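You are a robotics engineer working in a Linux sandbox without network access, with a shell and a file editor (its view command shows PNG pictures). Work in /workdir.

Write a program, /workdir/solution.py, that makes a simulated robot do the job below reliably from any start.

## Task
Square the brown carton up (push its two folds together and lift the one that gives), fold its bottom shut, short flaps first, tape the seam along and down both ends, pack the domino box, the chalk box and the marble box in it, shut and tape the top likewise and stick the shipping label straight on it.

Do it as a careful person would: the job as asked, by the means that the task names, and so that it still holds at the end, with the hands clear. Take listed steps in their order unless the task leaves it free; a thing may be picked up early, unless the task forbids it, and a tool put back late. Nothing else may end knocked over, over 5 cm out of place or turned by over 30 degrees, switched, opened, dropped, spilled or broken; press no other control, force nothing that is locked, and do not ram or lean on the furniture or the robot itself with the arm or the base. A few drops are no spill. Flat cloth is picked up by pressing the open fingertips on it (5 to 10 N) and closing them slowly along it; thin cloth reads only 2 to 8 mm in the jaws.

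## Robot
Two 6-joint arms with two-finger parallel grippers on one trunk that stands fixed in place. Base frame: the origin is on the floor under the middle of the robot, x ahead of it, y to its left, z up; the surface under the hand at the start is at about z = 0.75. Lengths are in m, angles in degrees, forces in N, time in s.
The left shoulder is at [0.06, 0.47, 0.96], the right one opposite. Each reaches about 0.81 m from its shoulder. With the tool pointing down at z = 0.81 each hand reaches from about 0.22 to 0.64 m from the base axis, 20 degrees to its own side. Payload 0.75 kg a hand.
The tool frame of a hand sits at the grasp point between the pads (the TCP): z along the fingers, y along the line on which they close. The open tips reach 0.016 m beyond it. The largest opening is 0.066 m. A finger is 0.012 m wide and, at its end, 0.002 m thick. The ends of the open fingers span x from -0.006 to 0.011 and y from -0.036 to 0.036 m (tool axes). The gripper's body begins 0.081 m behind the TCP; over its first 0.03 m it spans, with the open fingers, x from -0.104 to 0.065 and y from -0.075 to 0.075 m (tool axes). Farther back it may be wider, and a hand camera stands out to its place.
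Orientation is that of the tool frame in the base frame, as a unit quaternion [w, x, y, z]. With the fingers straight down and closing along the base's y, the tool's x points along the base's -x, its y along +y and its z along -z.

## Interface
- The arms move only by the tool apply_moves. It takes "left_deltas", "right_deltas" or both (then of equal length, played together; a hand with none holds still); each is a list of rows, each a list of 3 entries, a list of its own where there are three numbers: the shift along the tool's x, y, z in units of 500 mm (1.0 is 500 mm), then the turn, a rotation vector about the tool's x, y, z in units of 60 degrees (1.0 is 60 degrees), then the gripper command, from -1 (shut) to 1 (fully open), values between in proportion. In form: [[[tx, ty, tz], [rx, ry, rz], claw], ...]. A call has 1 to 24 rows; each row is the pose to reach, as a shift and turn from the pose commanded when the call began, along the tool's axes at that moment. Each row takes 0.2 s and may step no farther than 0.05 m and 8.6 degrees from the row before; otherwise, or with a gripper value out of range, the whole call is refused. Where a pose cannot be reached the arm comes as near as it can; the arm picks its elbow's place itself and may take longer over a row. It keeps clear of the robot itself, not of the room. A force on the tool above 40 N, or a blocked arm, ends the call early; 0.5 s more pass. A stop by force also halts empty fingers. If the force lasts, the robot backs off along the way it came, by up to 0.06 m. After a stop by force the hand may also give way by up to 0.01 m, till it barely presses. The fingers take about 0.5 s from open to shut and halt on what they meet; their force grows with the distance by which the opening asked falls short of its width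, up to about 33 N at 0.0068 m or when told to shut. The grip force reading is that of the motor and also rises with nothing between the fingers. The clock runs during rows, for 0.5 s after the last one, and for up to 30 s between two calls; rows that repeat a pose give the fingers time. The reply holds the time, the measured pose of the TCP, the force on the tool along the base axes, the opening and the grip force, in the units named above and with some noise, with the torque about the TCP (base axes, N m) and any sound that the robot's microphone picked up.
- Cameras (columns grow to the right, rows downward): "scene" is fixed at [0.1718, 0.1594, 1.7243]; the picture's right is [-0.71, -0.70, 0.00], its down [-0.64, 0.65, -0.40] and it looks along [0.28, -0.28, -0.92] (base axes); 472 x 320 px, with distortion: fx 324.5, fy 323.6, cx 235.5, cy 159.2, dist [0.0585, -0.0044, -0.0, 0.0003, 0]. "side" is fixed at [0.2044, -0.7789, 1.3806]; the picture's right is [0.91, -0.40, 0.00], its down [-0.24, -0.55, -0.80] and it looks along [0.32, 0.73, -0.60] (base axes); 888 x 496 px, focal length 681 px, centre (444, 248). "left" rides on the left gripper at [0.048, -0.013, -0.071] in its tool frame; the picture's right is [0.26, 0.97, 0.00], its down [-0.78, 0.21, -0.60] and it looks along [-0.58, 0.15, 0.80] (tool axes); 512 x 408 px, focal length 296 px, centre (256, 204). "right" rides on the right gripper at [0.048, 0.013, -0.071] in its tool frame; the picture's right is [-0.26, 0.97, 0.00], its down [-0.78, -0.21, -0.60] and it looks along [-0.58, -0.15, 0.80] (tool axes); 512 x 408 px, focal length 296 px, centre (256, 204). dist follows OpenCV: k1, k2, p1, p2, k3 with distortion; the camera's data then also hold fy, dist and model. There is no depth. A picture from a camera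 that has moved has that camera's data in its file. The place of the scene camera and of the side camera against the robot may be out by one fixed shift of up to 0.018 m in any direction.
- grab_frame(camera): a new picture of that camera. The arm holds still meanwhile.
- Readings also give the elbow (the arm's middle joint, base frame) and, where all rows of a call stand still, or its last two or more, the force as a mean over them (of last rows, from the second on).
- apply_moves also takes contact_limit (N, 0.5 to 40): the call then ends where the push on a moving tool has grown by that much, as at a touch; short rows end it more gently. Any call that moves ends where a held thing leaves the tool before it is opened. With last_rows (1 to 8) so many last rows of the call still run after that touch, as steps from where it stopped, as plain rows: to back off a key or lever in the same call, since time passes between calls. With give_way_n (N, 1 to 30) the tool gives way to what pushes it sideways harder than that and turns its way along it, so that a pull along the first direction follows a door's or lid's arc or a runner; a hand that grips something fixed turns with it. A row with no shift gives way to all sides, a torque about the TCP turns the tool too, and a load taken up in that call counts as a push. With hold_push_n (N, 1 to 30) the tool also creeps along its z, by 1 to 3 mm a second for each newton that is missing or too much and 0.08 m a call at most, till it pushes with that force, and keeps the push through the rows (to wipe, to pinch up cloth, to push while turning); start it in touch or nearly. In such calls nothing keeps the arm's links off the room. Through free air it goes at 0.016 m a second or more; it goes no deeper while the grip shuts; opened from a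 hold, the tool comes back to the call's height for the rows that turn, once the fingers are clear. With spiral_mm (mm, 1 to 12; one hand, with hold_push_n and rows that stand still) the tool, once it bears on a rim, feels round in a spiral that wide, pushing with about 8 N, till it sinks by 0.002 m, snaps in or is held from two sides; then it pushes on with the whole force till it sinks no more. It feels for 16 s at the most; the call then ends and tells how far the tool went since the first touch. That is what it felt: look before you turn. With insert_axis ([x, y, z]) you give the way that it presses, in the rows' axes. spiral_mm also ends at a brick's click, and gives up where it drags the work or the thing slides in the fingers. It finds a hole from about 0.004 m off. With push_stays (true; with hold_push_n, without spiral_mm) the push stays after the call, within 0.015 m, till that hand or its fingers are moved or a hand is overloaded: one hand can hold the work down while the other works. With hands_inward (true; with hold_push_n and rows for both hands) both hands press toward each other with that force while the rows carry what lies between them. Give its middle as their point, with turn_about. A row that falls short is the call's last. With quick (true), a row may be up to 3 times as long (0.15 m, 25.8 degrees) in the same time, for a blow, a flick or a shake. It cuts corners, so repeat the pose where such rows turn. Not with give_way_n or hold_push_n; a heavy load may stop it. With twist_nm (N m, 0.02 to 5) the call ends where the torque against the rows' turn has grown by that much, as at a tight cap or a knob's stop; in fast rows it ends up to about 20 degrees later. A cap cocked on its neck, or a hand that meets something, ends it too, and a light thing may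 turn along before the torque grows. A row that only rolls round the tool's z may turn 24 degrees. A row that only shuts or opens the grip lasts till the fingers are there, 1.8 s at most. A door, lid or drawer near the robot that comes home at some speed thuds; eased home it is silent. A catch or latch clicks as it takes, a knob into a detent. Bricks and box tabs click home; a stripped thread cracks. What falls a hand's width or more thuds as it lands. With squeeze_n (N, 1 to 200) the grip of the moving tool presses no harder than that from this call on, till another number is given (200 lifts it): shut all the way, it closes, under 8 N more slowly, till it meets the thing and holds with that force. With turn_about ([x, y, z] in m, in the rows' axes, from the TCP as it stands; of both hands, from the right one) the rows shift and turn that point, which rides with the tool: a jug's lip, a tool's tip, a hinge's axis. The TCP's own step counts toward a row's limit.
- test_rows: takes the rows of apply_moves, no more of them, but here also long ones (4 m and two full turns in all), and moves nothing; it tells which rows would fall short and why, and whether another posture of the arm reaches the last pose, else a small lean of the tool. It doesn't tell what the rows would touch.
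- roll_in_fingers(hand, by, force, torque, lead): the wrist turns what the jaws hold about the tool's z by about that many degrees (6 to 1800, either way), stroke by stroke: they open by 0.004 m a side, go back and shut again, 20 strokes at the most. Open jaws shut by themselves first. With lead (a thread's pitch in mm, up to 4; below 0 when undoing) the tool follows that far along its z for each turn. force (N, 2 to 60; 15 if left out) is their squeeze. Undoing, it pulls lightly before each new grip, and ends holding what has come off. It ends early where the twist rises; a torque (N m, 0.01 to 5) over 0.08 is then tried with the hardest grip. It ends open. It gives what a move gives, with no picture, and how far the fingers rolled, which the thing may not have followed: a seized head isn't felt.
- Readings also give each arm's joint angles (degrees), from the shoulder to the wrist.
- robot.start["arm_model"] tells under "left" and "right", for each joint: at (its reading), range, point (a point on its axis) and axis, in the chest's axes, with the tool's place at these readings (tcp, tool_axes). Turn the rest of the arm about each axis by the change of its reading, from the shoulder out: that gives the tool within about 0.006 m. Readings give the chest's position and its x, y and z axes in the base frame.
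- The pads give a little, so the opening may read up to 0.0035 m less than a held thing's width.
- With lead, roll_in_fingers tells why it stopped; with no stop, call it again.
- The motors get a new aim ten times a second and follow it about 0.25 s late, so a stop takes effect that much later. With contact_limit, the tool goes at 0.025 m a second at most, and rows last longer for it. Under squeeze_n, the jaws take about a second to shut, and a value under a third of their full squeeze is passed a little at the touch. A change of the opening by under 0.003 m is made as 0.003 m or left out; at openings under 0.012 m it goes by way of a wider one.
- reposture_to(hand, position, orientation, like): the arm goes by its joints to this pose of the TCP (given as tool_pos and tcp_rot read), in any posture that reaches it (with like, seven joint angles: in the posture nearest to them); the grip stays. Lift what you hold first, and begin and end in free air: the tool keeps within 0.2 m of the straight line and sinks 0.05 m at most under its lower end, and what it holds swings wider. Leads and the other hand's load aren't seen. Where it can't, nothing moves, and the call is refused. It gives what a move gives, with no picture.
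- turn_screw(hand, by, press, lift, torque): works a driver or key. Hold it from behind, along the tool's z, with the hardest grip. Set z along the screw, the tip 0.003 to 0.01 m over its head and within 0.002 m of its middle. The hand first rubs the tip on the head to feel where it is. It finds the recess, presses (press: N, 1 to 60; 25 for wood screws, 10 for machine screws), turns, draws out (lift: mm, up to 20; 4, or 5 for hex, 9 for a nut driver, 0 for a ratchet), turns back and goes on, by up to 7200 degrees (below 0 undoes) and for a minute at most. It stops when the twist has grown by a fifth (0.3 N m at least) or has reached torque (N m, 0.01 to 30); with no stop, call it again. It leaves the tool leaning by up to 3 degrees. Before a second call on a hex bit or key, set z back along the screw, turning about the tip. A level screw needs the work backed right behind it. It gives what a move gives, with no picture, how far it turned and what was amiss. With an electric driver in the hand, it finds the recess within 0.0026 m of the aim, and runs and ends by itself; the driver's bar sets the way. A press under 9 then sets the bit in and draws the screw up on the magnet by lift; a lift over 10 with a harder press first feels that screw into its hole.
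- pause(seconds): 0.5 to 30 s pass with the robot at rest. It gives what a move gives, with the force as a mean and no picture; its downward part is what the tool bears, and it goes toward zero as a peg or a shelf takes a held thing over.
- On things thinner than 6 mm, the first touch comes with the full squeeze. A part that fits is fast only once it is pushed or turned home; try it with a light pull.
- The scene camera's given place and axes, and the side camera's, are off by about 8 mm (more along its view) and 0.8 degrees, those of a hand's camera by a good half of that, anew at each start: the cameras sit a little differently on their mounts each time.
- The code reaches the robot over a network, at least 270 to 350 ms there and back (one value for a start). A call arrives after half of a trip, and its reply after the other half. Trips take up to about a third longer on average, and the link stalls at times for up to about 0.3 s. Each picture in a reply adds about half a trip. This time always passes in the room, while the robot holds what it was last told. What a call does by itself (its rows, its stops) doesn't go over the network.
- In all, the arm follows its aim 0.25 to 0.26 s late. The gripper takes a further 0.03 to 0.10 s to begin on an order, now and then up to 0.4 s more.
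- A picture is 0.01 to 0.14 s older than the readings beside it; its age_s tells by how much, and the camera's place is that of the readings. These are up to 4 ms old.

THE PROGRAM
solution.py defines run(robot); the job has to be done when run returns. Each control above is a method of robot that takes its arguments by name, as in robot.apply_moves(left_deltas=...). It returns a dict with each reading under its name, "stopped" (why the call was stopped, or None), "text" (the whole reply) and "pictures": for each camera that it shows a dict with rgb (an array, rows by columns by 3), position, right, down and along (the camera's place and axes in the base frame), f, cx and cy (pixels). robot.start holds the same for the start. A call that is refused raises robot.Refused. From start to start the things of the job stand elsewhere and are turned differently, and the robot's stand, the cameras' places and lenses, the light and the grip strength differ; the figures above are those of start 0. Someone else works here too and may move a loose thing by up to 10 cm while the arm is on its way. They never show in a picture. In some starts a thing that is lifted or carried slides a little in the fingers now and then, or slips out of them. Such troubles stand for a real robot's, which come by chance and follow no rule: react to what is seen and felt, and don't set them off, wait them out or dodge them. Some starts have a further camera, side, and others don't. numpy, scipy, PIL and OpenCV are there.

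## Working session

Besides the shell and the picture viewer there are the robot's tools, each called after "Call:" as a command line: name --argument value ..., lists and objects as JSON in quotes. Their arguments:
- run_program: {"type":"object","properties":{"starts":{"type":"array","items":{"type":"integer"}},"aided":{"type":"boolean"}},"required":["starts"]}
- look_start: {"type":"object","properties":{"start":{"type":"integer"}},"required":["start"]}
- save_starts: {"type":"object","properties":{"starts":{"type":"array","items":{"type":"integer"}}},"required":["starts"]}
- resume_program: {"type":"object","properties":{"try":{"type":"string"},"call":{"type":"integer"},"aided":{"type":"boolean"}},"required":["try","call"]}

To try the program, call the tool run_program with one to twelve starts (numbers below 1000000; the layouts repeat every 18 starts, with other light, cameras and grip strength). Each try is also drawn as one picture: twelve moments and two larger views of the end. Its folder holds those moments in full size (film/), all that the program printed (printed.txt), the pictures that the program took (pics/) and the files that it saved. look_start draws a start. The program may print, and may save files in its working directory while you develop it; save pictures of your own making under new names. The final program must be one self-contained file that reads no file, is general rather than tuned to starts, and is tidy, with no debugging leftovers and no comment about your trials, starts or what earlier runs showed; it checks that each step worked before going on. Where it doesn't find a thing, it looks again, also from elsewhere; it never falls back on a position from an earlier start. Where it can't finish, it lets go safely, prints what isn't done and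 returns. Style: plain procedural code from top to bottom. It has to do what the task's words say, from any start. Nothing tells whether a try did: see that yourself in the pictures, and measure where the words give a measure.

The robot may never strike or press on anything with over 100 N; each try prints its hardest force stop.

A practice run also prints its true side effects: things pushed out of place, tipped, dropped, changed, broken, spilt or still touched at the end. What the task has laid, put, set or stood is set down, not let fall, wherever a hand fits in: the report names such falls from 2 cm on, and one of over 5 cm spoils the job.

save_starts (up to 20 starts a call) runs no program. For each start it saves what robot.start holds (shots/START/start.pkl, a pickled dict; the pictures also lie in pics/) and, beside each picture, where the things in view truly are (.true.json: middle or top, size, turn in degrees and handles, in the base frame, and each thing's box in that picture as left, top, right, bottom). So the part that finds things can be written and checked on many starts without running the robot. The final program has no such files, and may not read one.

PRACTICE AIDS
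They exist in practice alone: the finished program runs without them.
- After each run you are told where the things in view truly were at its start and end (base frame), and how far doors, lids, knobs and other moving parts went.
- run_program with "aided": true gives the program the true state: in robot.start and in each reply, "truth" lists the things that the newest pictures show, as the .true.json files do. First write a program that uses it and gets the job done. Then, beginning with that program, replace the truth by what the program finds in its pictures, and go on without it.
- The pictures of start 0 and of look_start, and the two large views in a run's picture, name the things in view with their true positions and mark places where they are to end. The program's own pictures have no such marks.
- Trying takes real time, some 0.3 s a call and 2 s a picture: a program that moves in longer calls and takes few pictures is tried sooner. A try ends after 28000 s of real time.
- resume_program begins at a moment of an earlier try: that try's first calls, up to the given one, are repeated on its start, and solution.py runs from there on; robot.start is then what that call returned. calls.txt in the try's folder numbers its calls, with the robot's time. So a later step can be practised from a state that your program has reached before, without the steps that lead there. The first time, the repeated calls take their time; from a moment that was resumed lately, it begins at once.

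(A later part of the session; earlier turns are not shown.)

```bash
cd /workdir && cat dev/full.py && cat dev/dbg.py && cat dev/all.txt
```

```text
def logged(name,text=lambda r,*a:''):
    f=globals()[name]
    def g(*a,**k):
        r=f(*a,**k)
        try: t=text(r,*a)
        except Exception as e: t=repr(e)
        if t is not None: open('log.txt','a').write('%d %s %s\n'%(DBG['n'],name,t))
        return r
    globals()[name]=g
def cstate(*a): return '%s %s %s'%(np.round(S['things']['carton'][:3]*1000).astype(int),np.round(S['things']['carton'][3:11]).astype(int),ctext())
def marked(name):
    def t(*a):
        k=DBG.setdefault('count',{}); k[name]=k.get(name,0)+1
        if 'DRY' not in globals(): mark('%s%d'%(name,k[name]))
        return cstate()
    logged(name,t)
def lab(*a):
    l=DBG['now'].get('shipping label'); m,t,w=seam(); c=ctruth()
    if c: m=c[0]+c[1]@A(-.075*cosd(c[2]),0,.075*sind(c[2])+.0015)
    return l and (np.round(A(t,w,Z)@(l['centre']-m)*1000),l['yaw'],l['tilt'],l['foot_top_z'],ctext()[:30])
for n in 'survey square_up stand_on_flaps fold_short_flaps fold_long_flaps take_gun put_gun_back close_end turn_over pack stand_carton'.split(): marked(n)
logged('see_gun',lambda *a:'%s piv %.1f %s'%(np.round(S['right']['point']*1000,1),np.degrees(np.arcsin(S['right']['held'][1][2,0])),gtext()))
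logged('start_tape',lambda r:'%s %s'%(r,gtext())); logged('tape_shown',lambda r,*a:np.round(r*100).astype(int).tolist() if np.isfinite(r).all() else np.round(r,2))
logged('taped',lambda r:r); logged('open_carton',cstate); logged('folds_give',lambda r,x,plan,most:(r,plan[1],most)); logged('overbend',cstate); logged('see_label',lambda r,*a:(r,lab()))
logged('still_there',lambda r,*a:None if r else a[0]); logged('set_box',lambda r,*a:a[:2])
def stages(first=0):
    for name,step in STEPS[first:]:
        globals()[step.__name__]()
    for h in HANDS: park(h)
    print('DONE')
logged('push_clear',lambda r,n:(S['things'][n],DBG['now'].get(n,{}).get('centre')))
logged('slide_flat',lambda r,g:'%s %s'%(np.round(g[:4],3),cstate()))
logged('roll_tape',lambda r,a,b,p:'%s %s %s %s'%(np.round(A(*b[:2])*1000),r is not None and round(norm(r),1),S['heard'],gtext()))
logged('see_roller',lambda r:'%s %s'%(np.round(S['roller'],3),gtext()))


# ---- dev only
import pickle, os, time, traceback
np.set_printoptions(precision=4, suppress=True, linewidth=170)
DBG={'n':0,'T':{},'now':{},'quiet':False}
START=int(os.getcwd().split('start')[-1]) if 'start' in os.getcwd() else -1
def A(*v): return np.array(v,float)
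_call=call; _picture=picture
def call(name,**kw):
    r=_call(name,**kw); DBG['n']+=1
    if r.get('truth'):
        DBG['now']={t['name']:t for t in r['truth']}; DBG['T'].update(DBG['now'])
    if 'time' in r:
        extra=[l for l in r['text'].split('\n') if not l.startswith(('time','left_','right_','chest','left joints','right joints','stops so far'))]
        if extra and not DBG['quiet']: print('   >>',DBG['n'],[e[:150] for e in extra])
        with open('trace.txt','a') as f:
            where='>'.join(x.name for x in traceback.extract_stack()[:-1] if x.filename.endswith('solution.py') and x.name not in('run','stages','move','swing_joints','play','follow','<module>','call'))
            if extra: f.write('      >> %s %s\n'%([e[:200] for e in extra],[np.round(joints(h)).astype(int).tolist() for h in HANDS]))
            f.write('%d t=%.0f %s %s | %s\n'%(DBG['n'],r['time'],where,' '.join('%s %s e%s F%s g%.1f'%(h[0].upper(),np.round(pose(h)[0]*1000).astype(int),np.round((pose(h)[0]-aim(h)[0])*1000).astype(int),np.round(r[h+'_wrist_force']).astype(int),gap(h)*1000) for h in HANDS if h+'_deltas' in kw),ctext()+gtext()))
    return r
def picture(hand):
    s=_picture(hand); s['n']=DBG['n']; pickle.dump(dict(s,truth=DBG.get('now'),things=dict(S['things'])),open('shot_%03d.pkl'%DBG['n'],'wb')); return s
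def mark(name):
    open('marks.txt','a').write('%s %d t %.0f cpu %.0f\n'%(name,DBG['n'],S['read']['time'],time.process_time())); pickle.dump(({k:v for k,v in S.items() if k!='robot'},DBG),open(f'state_{name}.pkl','wb'))
def resume(robot,run,name):
    a,b=pickle.load(open(f'/workdir/runs/{run}/state_{name}.pkl','rb')); S.update(heard=''); S.update(a); DBG.update(b); S['robot']=robot; patch_view()
def ctruth(T=None):
    """front wall centre, axes (u,v,w), theta, flaps from whatever truth parts are listed"""
    T=T or DBG['now']; P={n[13:]:t for n,t in T.items() if n.startswith('brown carton ') and 'pivot' in t}
    w=[P[n]['now'] for n in('left wall','right wall') if n in P]+[180-P[n]['now'] for n in('back wall',) if n in P]
    t=w[0] if w else DBG.get('theta',90); DBG['theta']=t
    e=A(-cosd(t),0,sind(t)); n=A(sind(t),0,cosd(t)); a=A(.11,0,.0015); b=A(-.11,0,.0015); U,V=X,Y
    M={'left wall':(a+.15*e,-V),'right wall':(b,-V),'back wall':(b+.15*e,-V)}
    for end,s in(('bottom',-1),('top',1)):
        M[f'front {end} flap']=(s*.0505*V,-s*U); M[f'back {end} flap']=(b+.15*e+A(.11,0,.00175)+s*.0505*V,s*U)
        M[f'left {end} flap']=(a+.075*e+n*.00175+s*.047*V,-s*e); M[f'right {end} flap']=(b+.075*e-n*.00175+s*.047*V,s*e)
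    ks=[k for k in P if k in M]
    if len(ks)<2: return None
    F=A(1,-1,1); m=np.array([M[k][0]*F for k in ks]); d=np.array([P[k]['pivot'] for k in ks])
    H=(d-d.mean(0)).T@(m-m.mean(0))+0.01*sum(np.outer(P[k]['axis'],M[k][1]*F) for k in ks)
    Uu,_,Vt=np.linalg.svd(H); R=Uu@np.diag([1,1,np.linalg.det(Uu@Vt)])@Vt
    return d.mean(0)-R@m.mean(0),R*F,t,{''.join(x[0] if x not in('back','bottom') else x[:2] for x in k.split()[:2]):P[k]['now'] for k in ks if 'flap' in k}
def ctext(T=None):
    c=ctruth(T)
    if c is None: return ''
    O,R,t,f=c; mid=O+R@A(-.075*cosd(t),0,.075*sind(t)+.0015)
    return 'C%s y%.1f up%s th%.0f %s'%(np.round(mid*1000).astype(int),wrap(yaw_of(R[:,0] if abs(R[2,0])<.7 else R[:,2]),180),np.round(np.degrees(np.arcsin(R[2]))).astype(int),t,' '.join('%s=%.0f'%kv for kv in sorted(f.items()) if abs(kv[1])>2))
def side():
    if "side" in DBG.get("cams",()): call("grab_frame",camera="side")
def scene(): call('grab_frame',camera='scene')
def gtruth():
    g=DBG['now'].get('red tape gun')
    if not g: return None
    p,R=pose('right'); d=unit(np.array(g['centre'])-g['handles'][0]); z=unit(R[:,2]-d*(d@R[:,2])); a=turn(z*10.3)@d; b=np.cross(-z,a)
    return np.array(g['centre'])+a*.037+b*.009+z*.029,np.column_stack([a,b,-z])
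def gtext():
    g=gtruth()
    if 'gun' in S['things'] or g is None or 'carton' not in S['things']: return ''
    p,R=pose('right'); r=g[0]+g[1]@ROLLER; m,t,w=seam(); c=ctruth()
    if c: m=c[0]+c[1]@A(-.075*cosd(c[2]),0,.075*sind(c[2])+.0015)
    return ' G piv%.0f inp%.0f tool%s carton%s'%(np.degrees(np.arcsin(g[1][:,0]@R[:,2])),np.degrees(np.arcsin(g[1][:,0]@R[:,1])),np.round(R.T@(r-p)*1000).astype(int),np.round(A(t,w,Z)@(r-m)*1000).astype(int))
def rep(tag):
    print(tag,DBG['n'],np.round(S['things']['carton'][:3]*1000),np.round(S['things']['carton'][3:11]),ctext()); mark(tag)
def rep(tag):
    print(tag,DBG['n'],np.round(S['things']['carton'][:3]*1000),np.round(S['things']['carton'][3:11]),ctext()); mark(tag)
def guarded(f):
    try: f()
    except Failed as e: print('FAILED',e,[(x.name,x.lineno) for x in traceback.extract_tb(e.__traceback__)][1:]); mark('failed')

def patch_view():
    for h in HANDS:
        if 'view' not in S[h]:
            s=situated(dict(rgb=np.zeros((408,512,3),np.uint8),f=296.0,c=A(255.5,203.5),hand=h,q=PARKED[h],other=PARKED[h],gap=.066))
            S[h]['view']=dict(f=s['f'],c=s['c'],free=free_view(dict(s,masks=s['masks'][:2])))
101_start54:survey1
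101_start55:survey1
101_start56:survey1
101_start57:survey1
098_start40:survey1
101_start59:survey1
101_start60:survey1
098_start43:survey1
101_start44:survey1
101_start45:survey1
101_start46:survey1
101_start47:survey1
097_start30:survey1
101_start49:survey1
097_start14:survey1
097_start15:survey1
097_start16:survey1
101_start53:survey1
```

Call:
run_program --starts '[71,77,85,82,62,63,64,65]' --aided true

```text
start 71: the program ran to its end; ended at 156 s after 73 calls; force stops 0; side effects: none; picture: runs/107_start71/film.png
truly, at the start (base frame, m): brown carton middle [0.336, -0.197, 0.752], turned -83.0 degrees; domino box middle [0.254, 0.068, 0.773], turned -89.0 degrees; brown carton inside top [0.292, -0.203, 0.828], turned -83.0 degrees; chalk box middle [0.345, 0.048, 0.77], turned -82.0 degrees; marble box middle [0.343, 0.159, 0.778], turned -78.0 degrees; shipping label middle [0.468, 0.081, 0.831], turned -86.0 degrees; brown carton back top flap middle [0.443, -0.335, 0.761], turned to 0.0 degrees (shut 90.0, open 0.0); black packing board middle [0.366, 0.11, 0.753], turned -86.0 degrees; brown carton back wall middle [0.354, -0.346, 0.761], turned to 178.0 degrees (shut 90.0, open 0.0); label feeder middle [0.494, 0.083, 0.793], turned -86.0 degrees; brown carton back bottom flap middle [0.266, -0.357, 0.761], turned to 0.0 degrees (shut 90.0, open 0.0); red tape gun middle [0.363, -0.576, 0.785], turned 10.0 degrees; brown carton front top flap middle [0.424, -0.186, 0.752], turned to 0.0 degrees (shut 90.0, open 0.0); brown carton left top flap middle [0.416, -0.152, 0.758], turned to 0.0 degrees (shut 90.0, open 0.0); carton leaflet middle [0.712, -0.257, 0.883], turned -90.0 degrees; brown carton left wall middle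 [0.332, -0.162, 0.758], turned to 2.0 degrees (shut 90.0, open 0.0)
truly, at the end (base frame, m): brown carton middle [0.334, -0.176, 0.752], turned -83.0 degrees; domino box middle [0.254, 0.068, 0.773], turned -89.0 degrees; brown carton inside top [0.29, -0.181, 0.828], turned -83.0 degrees; chalk box middle [0.352, 0.029, 0.77], turned -93.0 degrees; marble box middle [0.376, 0.156, 0.778], turned -63.0 degrees; shipping label middle [0.469, 0.081, 0.831], turned -86.0 degrees; brown carton back bottom flap middle [0.263, -0.335, 0.761], turned to 0.0 degrees (shut 90.0, open 0.0); brown carton back wall middle [0.352, -0.324, 0.761], turned to 178.0 degrees (shut 90.0, open 0.0); brown carton back top flap middle [0.44, -0.314, 0.761], turned to 0.0 degrees (shut 90.0, open 0.0); red tape gun middle [0.363, -0.576, 0.785], turned 10.0 degrees; brown carton front bottom flap middle [0.246, -0.186, 0.752], turned to 0.0 degrees (shut 90.0, open 0.0); brown carton left bottom flap middle [0.246, -0.15, 0.758], turned to 0.0 degrees (shut 90.0, open 0.0); brown carton left wall middle [0.33, -0.141, 0.758], turned to 2.0 degrees (shut 90.0, open 0.0); green side board middle [0.364, -0.59, 0.753], turned -90.0 degrees; brown carton front top flap middle [0.423, -0.165, 0.752], turned to 0.0 degrees (shut 90.0, open 0.0); brown carton left top flap middle [0.415, -0.131, 0.758], turned to 0.0 degrees (shut 90.0, open 0.0)
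truly, parts that move: brown carton back top flap turns from 90 (shut) to 0 (open) degrees: 0 at the start, 0 to 0 on the way, 0 at the end; brown carton back wall turns from 90 (shut) to 0 (open) degrees: 178 at the start, 178 to 178 on the way, 178 at the end; brown carton back bottom flap turns from 90 (shut) to 0 (open) degrees: 0 at the start, 0 to 0 on the way, 0 at the end; brown carton front top flap turns from 90 (shut) to 0 (open) degrees: 0 at the start, 0 to 0 on the way, 0 at the end; brown carton left top flap turns from 90 (shut) to 0 (open) degrees: 0 at the start, 0 to 0 on the way, 0 at the end; brown carton left wall turns from 90 (shut) to 0 (open) degrees: 2 at the start, 2 to 2 on the way, 2 at the end; brown carton left bottom flap turns from 90 (shut) to 0 (open) degrees: 0 at the start, 0 to 0 on the way, 0 at the end; brown carton front bottom flap turns from 90 (shut) to 0 (open) degrees: 0 at the start, 0 to 0 on the way, 0 at the end
FAILED Failed('the hands cannot get at the folds of the carton') [('square_up', 1412), ('open_carton', 1353), ('come_to_folds', 1259), ('check', 20)] 69
Not done: squaring the carton up; shutting and taping the bottom; packing the boxes; shutting and taping the top; sticking the label on. Reason: the hands cannot get at the folds of the carton.

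start 77: the program ran to its end; ended at 1359 s after 614 calls; force stops 0; side effects: none; picture: runs/107_start77/film.png
truly, at the start (base frame, m): brown carton middle [0.494, -0.171, 0.752], turned -60.0 degrees; domino box middle [0.432, 0.07, 0.773], turned -87.0 degrees; brown carton inside top [0.455, -0.193, 0.828], turned -60.0 degrees; chalk box middle [0.524, 0.055, 0.77], turned -80.0 degrees; marble box middle [0.517, 0.164, 0.778], turned -76.0 degrees; shipping label middle [0.645, 0.093, 0.831], turned -84.0 degrees; brown carton left bottom flap middle [0.403, -0.183, 0.758], turned to 0.0 degrees (shut 90.0, open 0.0); brown carton front bottom flap middle [0.417, -0.215, 0.752], turned to 0.0 degrees (shut 90.0, open 0.0); brown carton back bottom flap middle [0.492, -0.345, 0.761], turned to 0.0 degrees (shut 90.0, open 0.0); brown carton left wall middle [0.477, -0.14, 0.758], turned to 2.0 degrees (shut 90.0, open 0.0); brown carton back wall middle [0.569, -0.301, 0.761], turned to 178.0 degrees (shut 90.0, open 0.0); brown carton left top flap middle [0.55, -0.098, 0.758], turned to 0.0 degrees (shut 90.0, open 0.0); brown carton front top flap middle [0.571, -0.127, 0.752], turned to 0.0 degrees (shut 90.0, open 0.0); brown carton back top flap middle [0.646, -0.256, 0.761], turned to 0.0 degrees (shut 90.0, open 0.0)
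truly, at the end (base frame, m): brown carton middle [0.384, -0.245, 0.802], turned 153.0 degrees; domino box middle [0.39, -0.16, 0.774], turned -27.0 degrees; brown carton inside top [0.42, -0.176, 0.758], turned 153.0 degrees; chalk box middle [0.388, -0.16, 0.805], turned 153.0 degrees; marble box middle [0.482, -0.209, 0.78], turned -117.0 degrees; shipping label middle [0.432, -0.146, 0.855], turned -115.0 degrees; brown carton front top flap middle [0.402, -0.211, 0.853], turned to 90.2 degrees (shut 90.0, open 0.0); brown carton right top flap middle [0.353, -0.141, 0.849], turned to 89.9 degrees (shut 90.0, open 0.0); brown carton left top flap middle [0.483, -0.21, 0.849], turned to 89.9 degrees (shut 90.0, open 0.0); brown carton back top flap middle [0.434, -0.141, 0.853], turned to 90.2 degrees (shut 90.0, open 0.0); brown carton right wall middle [0.319, -0.124, 0.802], turned to 88.6 degrees (shut 90.0, open 0.0); brown carton front bottom flap middle [0.402, -0.211, 0.752], turned to 90.0 degrees (shut 90.0, open 0.0); brown carton left wall middle [0.517, -0.227, 0.802], turned to 88.6 degrees (shut 90.0, open 0.0); brown carton left bottom flap middle [0.483, -0.21, 0.755], turned to 89.7 degrees (shut 90.0, open 0.0); brown carton back wall middle [0.452, -0.107, 0.802], turned to 91.4 degrees (shut 90.0, open 0.0); brown carton back bottom flap middle [0.434, -0.141, 0.752], turned to 90.0 degrees (shut 90.0, open 0.0)
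truly, parts that move: brown carton left bottom flap turns from 90 (shut) to 0 (open) degrees: 0 at the start, 0 to 111 on the way, 89.7 at the end; brown carton front bottom flap turns from 90 (shut) to 0 (open) degrees: 0 at the start, -0.7 to 90.3 on the way, 90 at the end; brown carton back bottom flap turns from 90 (shut) to 0 (open) degrees: 0 at the start, -1.5 to 90.3 on the way, 90 at the end; brown carton left wall turns from 90 (shut) to 0 (open) degrees: 2 at the start, 2 to 135 on the way, 88.6 at the end; brown carton back wall turns from 90 (shut) to 0 (open) degrees: 178 at the start, 45 to 178 on the way, 91.4 at the end; brown carton left top flap turns from 90 (shut) to 0 (open) degrees: 0 at the start, -0.1 to 104.8 on the way, 89.9 at the end; brown carton front top flap turns from 90 (shut) to 0 (open) degrees: 0 at the start, -67.2 to 90.3 on the way, 90.2 at the end; brown carton back top flap turns from 90 (shut) to 0 (open) degrees: 0 at the start, -60.3 to 90.3 on the way, 90.2 at the end
The carton is packed, taped and labelled.

start 85: the program ran to its end; ended at 1006 s after 466 calls; force stops 0; side effects: none; picture: runs/107_start85/film.png
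truly, at the start (base frame, m): brown carton middle [0.401, -0.146, 0.752], turned -75.0 degrees; domino box middle [0.317, 0.08, 0.773], turned -92.0 degrees; brown carton inside top [0.358, -0.157, 0.828], turned -75.0 degrees; chalk box middle [0.407, 0.057, 0.77], turned -85.0 degrees; marble box middle [0.409, 0.168, 0.778], turned -81.0 degrees; shipping label middle [0.532, 0.086, 0.831], turned -89.0 degrees; brown carton left bottom flap middle [0.31, -0.133, 0.758], turned to 0.0 degrees (shut 90.0, open 0.0); brown carton front bottom flap middle [0.315, -0.168, 0.752], turned to 0.0 degrees (shut 90.0, open 0.0); black packing board middle [0.431, 0.118, 0.753], turned -89.0 degrees; brown carton left wall middle [0.392, -0.112, 0.758], turned to 2.0 degrees (shut 90.0, open 0.0); label feeder middle [0.558, 0.086, 0.793], turned -89.0 degrees; brown carton left top flap middle [0.474, -0.091, 0.758], turned to 0.0 degrees (shut 90.0, open 0.0); brown carton back bottom flap middle [0.352, -0.313, 0.761], turned to 0.0 degrees (shut 90.0, open 0.0); brown carton front top flap middle [0.487, -0.124, 0.752], turned to 0.0 degrees (shut 90.0, open 0.0); brown carton back wall middle [0.438, -0.291, 0.761], turned to 178.0 degrees (shut 90.0, open 0.0); brown carton right bottom flap middle [0.365, -0.346, 0.754], turned to -0.0 degrees (shut 90.0, open 0.0)
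truly, at the end (base frame, m): brown carton middle [0.372, -0.229, 0.802], turned 157.0 degrees; domino box middle [0.375, -0.146, 0.774], turned -24.0 degrees; brown carton inside top [0.403, -0.159, 0.758], turned 157.0 degrees; chalk box middle [0.371, -0.14, 0.805], turned 157.0 degrees; marble box middle [0.467, -0.185, 0.78], turned -25.0 degrees; shipping label middle [0.532, 0.086, 0.831], turned -89.0 degrees; brown carton front top flap middle [0.365, -0.247, 0.886], turned to -30.0 degrees (shut 90.0, open 0.0); brown carton right top flap middle [0.33, -0.127, 0.868], turned to 61.1 degrees (shut 90.0, open 0.0); brown carton left top flap middle [0.473, -0.189, 0.867], turned to 62.4 degrees (shut 90.0, open 0.0); brown carton front bottom flap middle [0.388, -0.194, 0.752], turned to 90.0 degrees (shut 90.0, open 0.0); brown carton right wall middle [0.299, -0.114, 0.802], turned to 89.0 degrees (shut 90.0, open 0.0); brown carton left wall middle [0.505, -0.202, 0.802], turned to 89.0 degrees (shut 90.0, open 0.0); brown carton right bottom flap middle [0.334, -0.128, 0.755], turned to 89.7 degrees (shut 90.0, open 0.0); red tape gun middle [0.433, -0.595, 0.785], turned 12.0 degrees; brown carton left bottom flap middle [0.469, -0.188, 0.755], turned to 89.7 degrees (shut 90.0, open 0.0); brown carton back top flap middle [0.443, -0.059, 0.876], turned to -52.3 degrees (shut 90.0, open 0.0)
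truly, parts that move: brown carton left bottom flap turns from 90 (shut) to 0 (open) degrees: 0 at the start, 0 to 111.1 on the way, 89.7 at the end; brown carton front bottom flap turns from 90 (shut) to 0 (open) degrees: 0 at the start, -1.4 to 90.3 on the way, 90 at the end; brown carton left wall turns from 90 (shut) to 0 (open) degrees: 2 at the start, 2 to 135 on the way, 89 at the end; brown carton left top flap turns from 90 (shut) to 0 (open) degrees: 0 at the start, -0.1 to 105.3 on the way, 62.4 at the end; brown carton back bottom flap turns from 90 (shut) to 0 (open) degrees: 0 at the start, -2.7 to 90.3 on the way, 90 at the end; brown carton front top flap turns from 90 (shut) to 0 (open) degrees: 0 at the start, -62.9 to 6.2 on the way, -30 at the end; brown carton back wall turns from 90 (shut) to 0 (open) degrees: 178 at the start, 45 to 178 on the way, 91 at the end; brown carton right bottom flap turns from 90 (shut) to 0 (open) degrees: -0 at the start, -0 to 102.6 on the way, 89.7 at the end
FAILED Failed('the right hand does not bear on the carton as it should') [('close_top', 2332), ('close_end', 2011), ('fold_long_flaps', 1715), ('press', 1661), ('set_on', 1656), ('check_bearing', 1648), ('check', 20)] 460
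Not done: shutting and taping the top; sticking the label on. Reason: the right hand does not bear on the carton as it should.

start 82: the program ran to its end; ended at 220 s after 103 calls; force stops 1, the hardest at 40 N; side effects: none; picture: runs/107_start82/film.png
truly, at the start (base frame, m): brown carton middle [0.448, -0.08, 0.752], turned -108.0 degrees; domino box middle [0.368, 0.176, 0.773], turned -87.0 degrees; brown carton inside top [0.406, -0.067, 0.828], turned -108.0 degrees; chalk box middle [0.46, 0.16, 0.77], turned -80.0 degrees; marble box middle [0.454, 0.27, 0.778], turned -76.0 degrees; shipping label middle [0.582, 0.197, 0.831], turned -84.0 degrees; brown carton left bottom flap middle [0.378, -0.021, 0.758], turned to 0.0 degrees (shut 90.0, open 0.0); brown carton front bottom flap middle [0.364, -0.053, 0.752], turned to 0.0 degrees (shut 90.0, open 0.0); black packing board middle [0.479, 0.222, 0.753], turned -84.0 degrees; brown carton back bottom flap middle [0.319, -0.196, 0.761], turned to 0.0 degrees (shut 90.0, open 0.0); brown carton left wall middle [0.459, -0.047, 0.758], turned to 2.0 degrees (shut 90.0, open 0.0); brown carton back wall middle [0.403, -0.223, 0.761], turned to 178.0 degrees (shut 90.0, open 0.0); brown carton right bottom flap middle [0.312, -0.231, 0.754], turned to -0.0 degrees (shut 90.0, open 0.0); brown carton right wall middle [0.393, -0.257, 0.754], turned to 2.0 degrees (shut 90.0, open 0.0); brown carton left top flap middle [0.54, -0.072, 0.758], turned to 0.0 degrees (shut 90.0, open 0.0); brown carton front top flap middle [0.533, -0.107, 0.752], turned to 0.0 degrees (shut 90.0, open 0.0)
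truly, at the end (base frame, m): brown carton middle [0.411, -0.018, 0.752], turned -87.0 degrees; domino box middle [0.368, 0.177, 0.773], turned -88.0 degrees; brown carton inside top [0.367, -0.021, 0.828], turned -87.0 degrees; chalk box middle [0.459, 0.16, 0.77], turned -81.0 degrees; marble box middle [0.454, 0.27, 0.778], turned -77.0 degrees; shipping label middle [0.582, 0.197, 0.831], turned -85.0 degrees; brown carton right bottom flap middle [0.336, -0.192, 0.799], turned to 0.0 degrees (shut 90.0, open 0.0); brown carton back bottom flap middle [0.329, -0.14, 0.849], turned to 0.2 degrees (shut 90.0, open 0.0); brown carton right wall middle [0.421, -0.188, 0.799], turned to 38.8 degrees (shut 90.0, open 0.0); brown carton back wall middle [0.418, -0.135, 0.85], turned to 141.2 degrees (shut 90.0, open 0.0); red tape gun middle [0.474, -0.493, 0.785], turned 13.0 degrees; green side board middle [0.476, -0.507, 0.753], turned -87.0 degrees; black packing board middle [0.479, 0.223, 0.753], turned -85.0 degrees; brown carton right top flap middle [0.506, -0.183, 0.799], turned to -0.1 degrees (shut 90.0, open 0.0); brown carton back top flap middle [0.506, -0.13, 0.849], turned to 0.2 degrees (shut 90.0, open 0.0); brown carton left bottom flap middle [0.323, 0.03, 0.802], turned to 0.0 degrees (shut 90.0, open 0.0)
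truly, parts that move: brown carton left bottom flap turns from 90 (shut) to 0 (open) degrees: 0 at the start, 0 to 0 on the way, 0 at the end; brown carton front bottom flap turns from 90 (shut) to 0 (open) degrees: 0 at the start, 0 to 0.3 on the way, 0.3 at the end; brown carton back bottom flap turns from 90 (shut) to 0 (open) degrees: 0 at the start, 0 to 0.2 on the way, 0.2 at the end; brown carton left wall turns from 90 (shut) to 0 (open) degrees: 2 at the start, 2 to 96.2 on the way, 38.8 at the end; brown carton back wall turns from 90 (shut) to 0 (open) degrees: 178 at the start, 83.8 to 178 on the way, 141.2 at the end; brown carton right bottom flap turns from 90 (shut) to 0 (open) degrees: -0 at the start, -0 to -0 on the way, 0 at the end; brown carton right wall turns from 90 (shut) to 0 (open) degrees: 2 at the start, 2 to 96.2 on the way, 38.8 at the end; brown carton left top flap turns from 90 (shut) to 0 (open) degrees: 0 at the start, 0 to 0 on the way, 0 at the end
FAILED Failed('the carton was not seen where it should be') [('square_up', 1417), ('see_carton', 1154)] 98
Not done: squaring the carton up; shutting and taping the bottom; packing the boxes; shutting and taping the top; sticking the label on. Reason: the carton was not seen where it should be.

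start 62: the program ran to its end; ended at 1471 s after 670 calls; force stops 0; side effects: none; picture: runs/107_start62/film.png
truly, at the start (base frame, m): brown carton middle [0.486, -0.041, 0.752], turned -107.0 degrees; domino box middle [0.37, 0.245, 0.773], turned -92.0 degrees; brown carton inside top [0.444, -0.028, 0.828], turned -107.0 degrees; chalk box middle [0.46, 0.221, 0.77], turned -85.0 degrees; marble box middle [0.464, 0.331, 0.778], turned -81.0 degrees; shipping label middle [0.585, 0.247, 0.831], turned -89.0 degrees; brown carton back bottom flap middle [0.357, -0.158, 0.761], turned to 0.0 degrees (shut 90.0, open 0.0); brown carton front bottom flap middle [0.401, -0.015, 0.752], turned to 0.0 degrees (shut 90.0, open 0.0); brown carton left bottom flap middle [0.415, 0.018, 0.758], turned to 0.0 degrees (shut 90.0, open 0.0); brown carton right bottom flap middle [0.351, -0.192, 0.754], turned to -0.0 degrees (shut 90.0, open 0.0); brown carton back wall middle [0.442, -0.184, 0.761], turned to 178.0 degrees (shut 90.0, open 0.0); brown carton left wall middle [0.497, -0.007, 0.758], turned to 2.0 degrees (shut 90.0, open 0.0); brown carton back top flap middle [0.527, -0.21, 0.761], turned to 0.0 degrees (shut 90.0, open 0.0); brown carton front top flap middle [0.571, -0.067, 0.752], turned to 0.0 degrees (shut 90.0, open 0.0); brown carton left top flap middle [0.578, -0.032, 0.758], turned to 0.0 degrees (shut 90.0, open 0.0); black packing board middle [0.485, 0.281, 0.753], turned -89.0 degrees
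truly, at the end (base frame, m): brown carton middle [0.431, -0.095, 0.802], turned -30.0 degrees; domino box middle [0.366, -0.142, 0.774], turned 150.0 degrees; brown carton inside top [0.393, -0.161, 0.758], turned -30.0 degrees; chalk box middle [0.365, -0.139, 0.805], turned -30.0 degrees; marble box middle [0.455, -0.195, 0.78], turned -120.0 degrees; shipping label middle [0.404, -0.138, 0.855], turned -119.0 degrees; brown carton back top flap middle [0.373, -0.194, 0.853], turned to 90.2 degrees (shut 90.0, open 0.0); brown carton back wall middle [0.354, -0.228, 0.802], turned to 89.9 degrees (shut 90.0, open 0.0); brown carton right top flap middle [0.456, -0.198, 0.849], turned to 89.9 degrees (shut 90.0, open 0.0); brown carton left top flap middle [0.329, -0.124, 0.849], turned to 89.9 degrees (shut 90.0, open 0.0); brown carton front top flap middle [0.412, -0.128, 0.853], turned to 90.2 degrees (shut 90.0, open 0.0); red tape gun middle [0.472, -0.437, 0.785], turned 10.0 degrees; brown carton back bottom flap middle [0.373, -0.194, 0.752], turned to 90.0 degrees (shut 90.0, open 0.0); green side board middle [0.466, -0.46, 0.753], turned -91.0 degrees; brown carton right wall middle [0.489, -0.217, 0.802], turned to 90.1 degrees (shut 90.0, open 0.0); brown carton left wall middle [0.296, -0.105, 0.802], turned to 90.1 degrees (shut 90.0, open 0.0)
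truly, parts that move: brown carton back bottom flap turns from 90 (shut) to 0 (open) degrees: 0 at the start, -1.7 to 90.3 on the way, 90 at the end; brown carton front bottom flap turns from 90 (shut) to 0 (open) degrees: 0 at the start, 0 to 90.3 on the way, 90 at the end; brown carton left bottom flap turns from 90 (shut) to 0 (open) degrees: 0 at the start, 0 to 104.5 on the way, 89.7 at the end; brown carton right bottom flap turns from 90 (shut) to 0 (open) degrees: -0 at the start, -0 to 107.6 on the way, 89.7 at the end; brown carton back wall turns from 90 (shut) to 0 (open) degrees: 178 at the start, 45 to 178 on the way, 89.9 at the end; brown carton left wall turns from 90 (shut) to 0 (open) degrees: 2 at the start, 2 to 135 on the way, 90.1 at the end; brown carton back top flap turns from 90 (shut) to 0 (open) degrees: 0 at the start, -66.8 to 90.3 on the way, 90.2 at the end; brown carton front top flap turns from 90 (shut) to 0 (open) degrees: 0 at the start, -57.4 to 90.3 on the way, 90.2 at the end
The carton is packed, taped and labelled.

start 63: the program ran to its end; ended at 1444 s after 664 calls; force stops 0; side effects: none; picture: runs/107_start63/film.png
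truly, at the start (base frame, m): brown carton middle [0.416, -0.11, 0.752], turned -106.0 degrees; domino box middle [0.249, 0.155, 0.773], turned -93.0 degrees; brown carton inside top [0.373, -0.097, 0.829], turned -106.0 degrees; chalk box middle [0.339, 0.13, 0.77], turned -86.0 degrees; marble box middle [0.344, 0.24, 0.778], turned -82.0 degrees; shipping label middle [0.464, 0.155, 0.831], turned -90.0 degrees; black packing board middle [0.364, 0.19, 0.753], turned -90.0 degrees; label feeder middle [0.49, 0.155, 0.793], turned -90.0 degrees; brown carton left bottom flap middle [0.344, -0.053, 0.758], turned to 0.0 degrees (shut 90.0, open 0.0); brown carton front bottom flap middle [0.33, -0.086, 0.752], turned to 0.1 degrees (shut 90.0, open 0.0); brown carton left wall middle [0.425, -0.076, 0.759], turned to 2.0 degrees (shut 90.0, open 0.0); brown carton back bottom flap middle [0.29, -0.23, 0.761], turned to 0.0 degrees (shut 90.0, open 0.0); brown carton back wall middle [0.375, -0.254, 0.761], turned to 178.0 degrees (shut 90.0, open 0.0); brown carton left top flap middle [0.507, -0.099, 0.759], turned to 0.0 degrees (shut 90.0, open 0.0); brown carton front top flap middle [0.501, -0.134, 0.752], turned to 0.0 degrees (shut 90.0, open 0.0); brown carton back top flap middle [0.461, -0.278, 0.762], turned to -0.0 degrees (shut 90.0, open 0.0)
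truly, at the end (base frame, m): brown carton middle [0.423, -0.086, 0.802], turned -22.0 degrees; domino box middle [0.365, -0.145, 0.774], turned 158.0 degrees; brown carton inside top [0.394, -0.157, 0.758], turned -22.0 degrees; chalk box middle [0.362, -0.143, 0.805], turned -22.0 degrees; marble box middle [0.46, -0.183, 0.78], turned -22.0 degrees; shipping label middle [0.402, -0.127, 0.855], turned -111.0 degrees; brown carton back top flap middle [0.376, -0.192, 0.853], turned to 90.2 degrees (shut 90.0, open 0.0); brown carton back wall middle [0.362, -0.227, 0.802], turned to 88.6 degrees (shut 90.0, open 0.0); red tape gun middle [0.373, -0.475, 0.785], turned 11.0 degrees; brown carton left top flap middle [0.323, -0.13, 0.849], turned to 89.9 degrees (shut 90.0, open 0.0); green side board middle [0.364, -0.49, 0.753], turned -90.0 degrees; brown carton right top flap middle [0.461, -0.183, 0.849], turned to 89.9 degrees (shut 90.0, open 0.0); brown carton front top flap middle [0.408, -0.122, 0.853], turned to 90.3 degrees (shut 90.0, open 0.0); black packing board middle [0.364, 0.19, 0.753], turned -90.0 degrees; brown carton back bottom flap middle [0.376, -0.192, 0.752], turned to 90.0 degrees (shut 90.0, open 0.0); brown carton left wall middle [0.288, -0.115, 0.802], turned to 91.4 degrees (shut 90.0, open 0.0)
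truly, parts that move: brown carton left bottom flap turns from 90 (shut) to 0 (open) degrees: 0 at the start, 0 to 103.3 on the way, 89.7 at the end; brown carton front bottom flap turns from 90 (shut) to 0 (open) degrees: 0.1 at the start, 0.1 to 90.3 on the way, 90 at the end; brown carton left wall turns from 90 (shut) to 0 (open) degrees: 2 at the start, 2 to 135 on the way, 91.4 at the end; brown carton back bottom flap turns from 90 (shut) to 0 (open) degrees: 0 at the start, -1.6 to 90.3 on the way, 90 at the end; brown carton back wall turns from 90 (shut) to 0 (open) degrees: 178 at the start, 45 to 178 on the way, 88.6 at the end; brown carton left top flap turns from 90 (shut) to 0 (open) degrees: 0 at the start, 0 to 105.8 on the way, 89.9 at the end; brown carton front top flap turns from 90 (shut) to 0 (open) degrees: 0 at the start, -61.8 to 90.3 on the way, 90.3 at the end; brown carton back top flap turns from 90 (shut) to 0 (open) degrees: -0 at the start, -65.7 to 90.3 on the way, 90.2 at the end
The carton is packed, taped and labelled.

start 64: the program ran to its end; ended at 347 s after 153 calls; force stops 0; side effects: none; picture: runs/107_start64/film.png
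truly, at the start (base frame, m): brown carton middle [0.448, -0.08, 0.752], turned -108.0 degrees; domino box middle [0.368, 0.176, 0.773], turned -87.0 degrees; brown carton inside top [0.406, -0.067, 0.828], turned -108.0 degrees; chalk box middle [0.46, 0.16, 0.77], turned -80.0 degrees; marble box middle [0.454, 0.27, 0.778], turned -76.0 degrees; shipping label middle [0.582, 0.197, 0.831], turned -84.0 degrees; brown carton front bottom flap middle [0.364, -0.053, 0.752], turned to 0.0 degrees (shut 90.0, open 0.0); brown carton left bottom flap middle [0.378, -0.021, 0.758], turned to 0.0 degrees (shut 90.0, open 0.0); brown carton back bottom flap middle [0.319, -0.196, 0.761], turned to 0.0 degrees (shut 90.0, open 0.0); brown carton right bottom flap middle [0.312, -0.231, 0.754], turned to -0.0 degrees (shut 90.0, open 0.0); black packing board middle [0.479, 0.222, 0.753], turned -84.0 degrees; brown carton left wall middle [0.459, -0.047, 0.758], turned to 2.0 degrees (shut 90.0, open 0.0); brown carton back wall middle [0.403, -0.223, 0.761], turned to 178.0 degrees (shut 90.0, open 0.0); brown carton right wall middle [0.393, -0.257, 0.754], turned to 2.0 degrees (shut 90.0, open 0.0); label feeder middle [0.607, 0.2, 0.793], turned -84.0 degrees; brown carton left top flap middle [0.54, -0.072, 0.758], turned to 0.0 degrees (shut 90.0, open 0.0)
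truly, at the end (base frame, m): brown carton middle [0.421, -0.102, 0.876], turned 160.0 degrees; domino box middle [0.368, 0.176, 0.773], turned -87.0 degrees; brown carton inside top [0.395, -0.174, 0.921], turned 160.0 degrees; chalk box middle [0.46, 0.16, 0.77], turned -80.0 degrees; marble box middle [0.454, 0.27, 0.778], turned -76.0 degrees; shipping label middle [0.582, 0.197, 0.831], turned -84.0 degrees; brown carton back bottom flap middle [0.368, -0.247, 0.965], turned to -1.5 degrees (shut 90.0, open 0.0); brown carton back wall middle [0.368, -0.246, 0.876], turned to 90.1 degrees (shut 90.0, open 0.0); brown carton right bottom flap middle [0.325, -0.149, 0.926], turned to 85.2 degrees (shut 90.0, open 0.0); brown carton left bottom flap middle [0.464, -0.2, 0.926], turned to 85.3 degrees (shut 90.0, open 0.0); brown carton back top flap middle [0.368, -0.245, 0.788], turned to 2.0 degrees (shut 90.0, open 0.0); brown carton right wall middle [0.289, -0.136, 0.876], turned to 89.9 degrees (shut 90.0, open 0.0); brown carton front bottom flap middle [0.414, -0.122, 0.959], turned to 34.7 degrees (shut 90.0, open 0.0); brown carton left wall middle [0.499, -0.213, 0.876], turned to 89.9 degrees (shut 90.0, open 0.0); brown carton right top flap middle [0.289, -0.136, 0.792], turned to -0.1 degrees (shut 90.0, open 0.0); red tape gun middle [0.474, -0.493, 0.785], turned 13.0 degrees
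truly, parts that move: brown carton front bottom flap turns from 90 (shut) to 0 (open) degrees: 0 at the start, 0 to 70 on the way, 34.7 at the end; brown carton left bottom flap turns from 90 (shut) to 0 (open) degrees: 0 at the start, 0 to 100.8 on the way, 85.3 at the end; brown carton back bottom flap turns from 90 (shut) to 0 (open) degrees: 0 at the start, -2.1 to 0.1 on the way, -1.5 at the end; brown carton right bottom flap turns from 90 (shut) to 0 (open) degrees: -0 at the start, -0 to 105.1 on the way, 85.2 at the end; brown carton left wall turns from 90 (shut) to 0 (open) degrees: 2 at the start, 2 to 135 on the way, 89.9 at the end; brown carton back wall turns from 90 (shut) to 0 (open) degrees: 178 at the start, 45 to 178 on the way, 90.1 at the end; brown carton right wall turns from 90 (shut) to 0 (open) degrees: 2 at the start, 2 to 135 on the way, 89.9 at the end; brown carton left top flap turns from 90 (shut) to 0 (open) degrees: 0 at the start, 0 to 0 on the way, 0 at the end
FAILED Failed('the left hand does not bear on the carton as it should') [('close_bottom', 2321), ('close_end', 2011), ('fold_long_flaps', 1713), ('check_bearing', 1648), ('check', 20)] 150
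Not done: shutting and taping the bottom; packing the boxes; shutting and taping the top; sticking the label on. Reason: the left hand does not bear on the carton as it should.

start 65: the program ran to its end; ended at 1328 s after 601 calls; force stops 0; side effects: none; picture: runs/107_start65/film.png
truly, at the start (base frame, m): brown carton middle [0.412, -0.141, 0.752], turned -81.0 degrees; domino box middle [0.375, 0.087, 0.773], turned -93.0 degrees; brown carton inside top [0.368, -0.148, 0.828], turned -81.0 degrees; chalk box middle [0.465, 0.061, 0.77], turned -86.0 degrees; marble box middle [0.471, 0.171, 0.778], turned -82.0 degrees; shipping label middle [0.59, 0.086, 0.831], turned -90.0 degrees; brown carton left bottom flap middle [0.322, -0.12, 0.758], turned to 0.0 degrees (shut 90.0, open 0.0); brown carton front bottom flap middle [0.324, -0.155, 0.752], turned to 0.0 degrees (shut 90.0, open 0.0); brown carton left wall middle [0.406, -0.107, 0.758], turned to 2.0 degrees (shut 90.0, open 0.0); brown carton back bottom flap middle [0.347, -0.303, 0.761], turned to 0.0 degrees (shut 90.0, open 0.0); brown carton back wall middle [0.435, -0.289, 0.761], turned to 178.0 degrees (shut 90.0, open 0.0); black packing board middle [0.49, 0.121, 0.753], turned -90.0 degrees; brown carton left top flap middle [0.49, -0.094, 0.758], turned to 0.0 degrees (shut 90.0, open 0.0); brown carton front top flap middle [0.499, -0.128, 0.752], turned to 0.0 degrees (shut 90.0, open 0.0); brown carton back top flap middle [0.522, -0.276, 0.761], turned to 0.0 degrees (shut 90.0, open 0.0); label feeder middle [0.616, 0.086, 0.793], turned -90.0 degrees
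truly, at the end (base frame, m): brown carton middle [0.368, -0.232, 0.802], turned 158.0 degrees; domino box middle [0.366, -0.148, 0.774], turned 158.0 degrees; brown carton inside top [0.396, -0.16, 0.758], turned 158.0 degrees; chalk box middle [0.363, -0.147, 0.805], turned -22.0 degrees; marble box middle [0.459, -0.187, 0.78], turned -112.0 degrees; shipping label middle [0.403, -0.13, 0.855], turned -111.0 degrees; brown carton front top flap middle [0.382, -0.196, 0.853], turned to 90.2 degrees (shut 90.0, open 0.0); brown carton right top flap middle [0.326, -0.131, 0.849], turned to 89.9 degrees (shut 90.0, open 0.0); brown carton left top flap middle [0.462, -0.187, 0.849], turned to 89.9 degrees (shut 90.0, open 0.0); brown carton back top flap middle [0.406, -0.123, 0.853], turned to 90.3 degrees (shut 90.0, open 0.0); brown carton right wall middle [0.29, -0.118, 0.802], turned to 88.3 degrees (shut 90.0, open 0.0); brown carton front bottom flap middle [0.382, -0.196, 0.752], turned to 90.0 degrees (shut 90.0, open 0.0); brown carton left wall middle [0.498, -0.2, 0.802], turned to 88.3 degrees (shut 90.0, open 0.0); brown carton left bottom flap middle [0.462, -0.187, 0.755], turned to 89.7 degrees (shut 90.0, open 0.0); brown carton back wall middle [0.42, -0.087, 0.802], turned to 91.7 degrees (shut 90.0, open 0.0); brown carton back bottom flap middle [0.406, -0.123, 0.752], turned to 90.0 degrees (shut 90.0, open 0.0)
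truly, parts that move: brown carton left bottom flap turns from 90 (shut) to 0 (open) degrees: 0 at the start, 0 to 101.3 on the way, 89.7 at the end; brown carton front bottom flap turns from 90 (shut) to 0 (open) degrees: 0 at the start, -1.5 to 90.3 on the way, 90 at the end; brown carton left wall turns from 90 (shut) to 0 (open) degrees: 2 at the start, 2 to 135 on the way, 88.3 at the end; brown carton back bottom flap turns from 90 (shut) to 0 (open) degrees: 0 at the start, -1.9 to 90.3 on the way, 90 at the end; brown carton back wall turns from 90 (shut) to 0 (open) degrees: 178 at the start, 45 to 178 on the way, 91.7 at the end; brown carton left top flap turns from 90 (shut) to 0 (open) degrees: 0 at the start, -0.2 to 103.8 on the way, 89.9 at the end; brown carton front top flap turns from 90 (shut) to 0 (open) degrees: 0 at the start, -65.2 to 90.3 on the way, 90.2 at the end; brown carton back top flap turns from 90 (shut) to 0 (open) degrees: 0 at the start, -57.8 to 90.3 on the way, 90.3 at the end
The carton is packed, taped and labelled.
```

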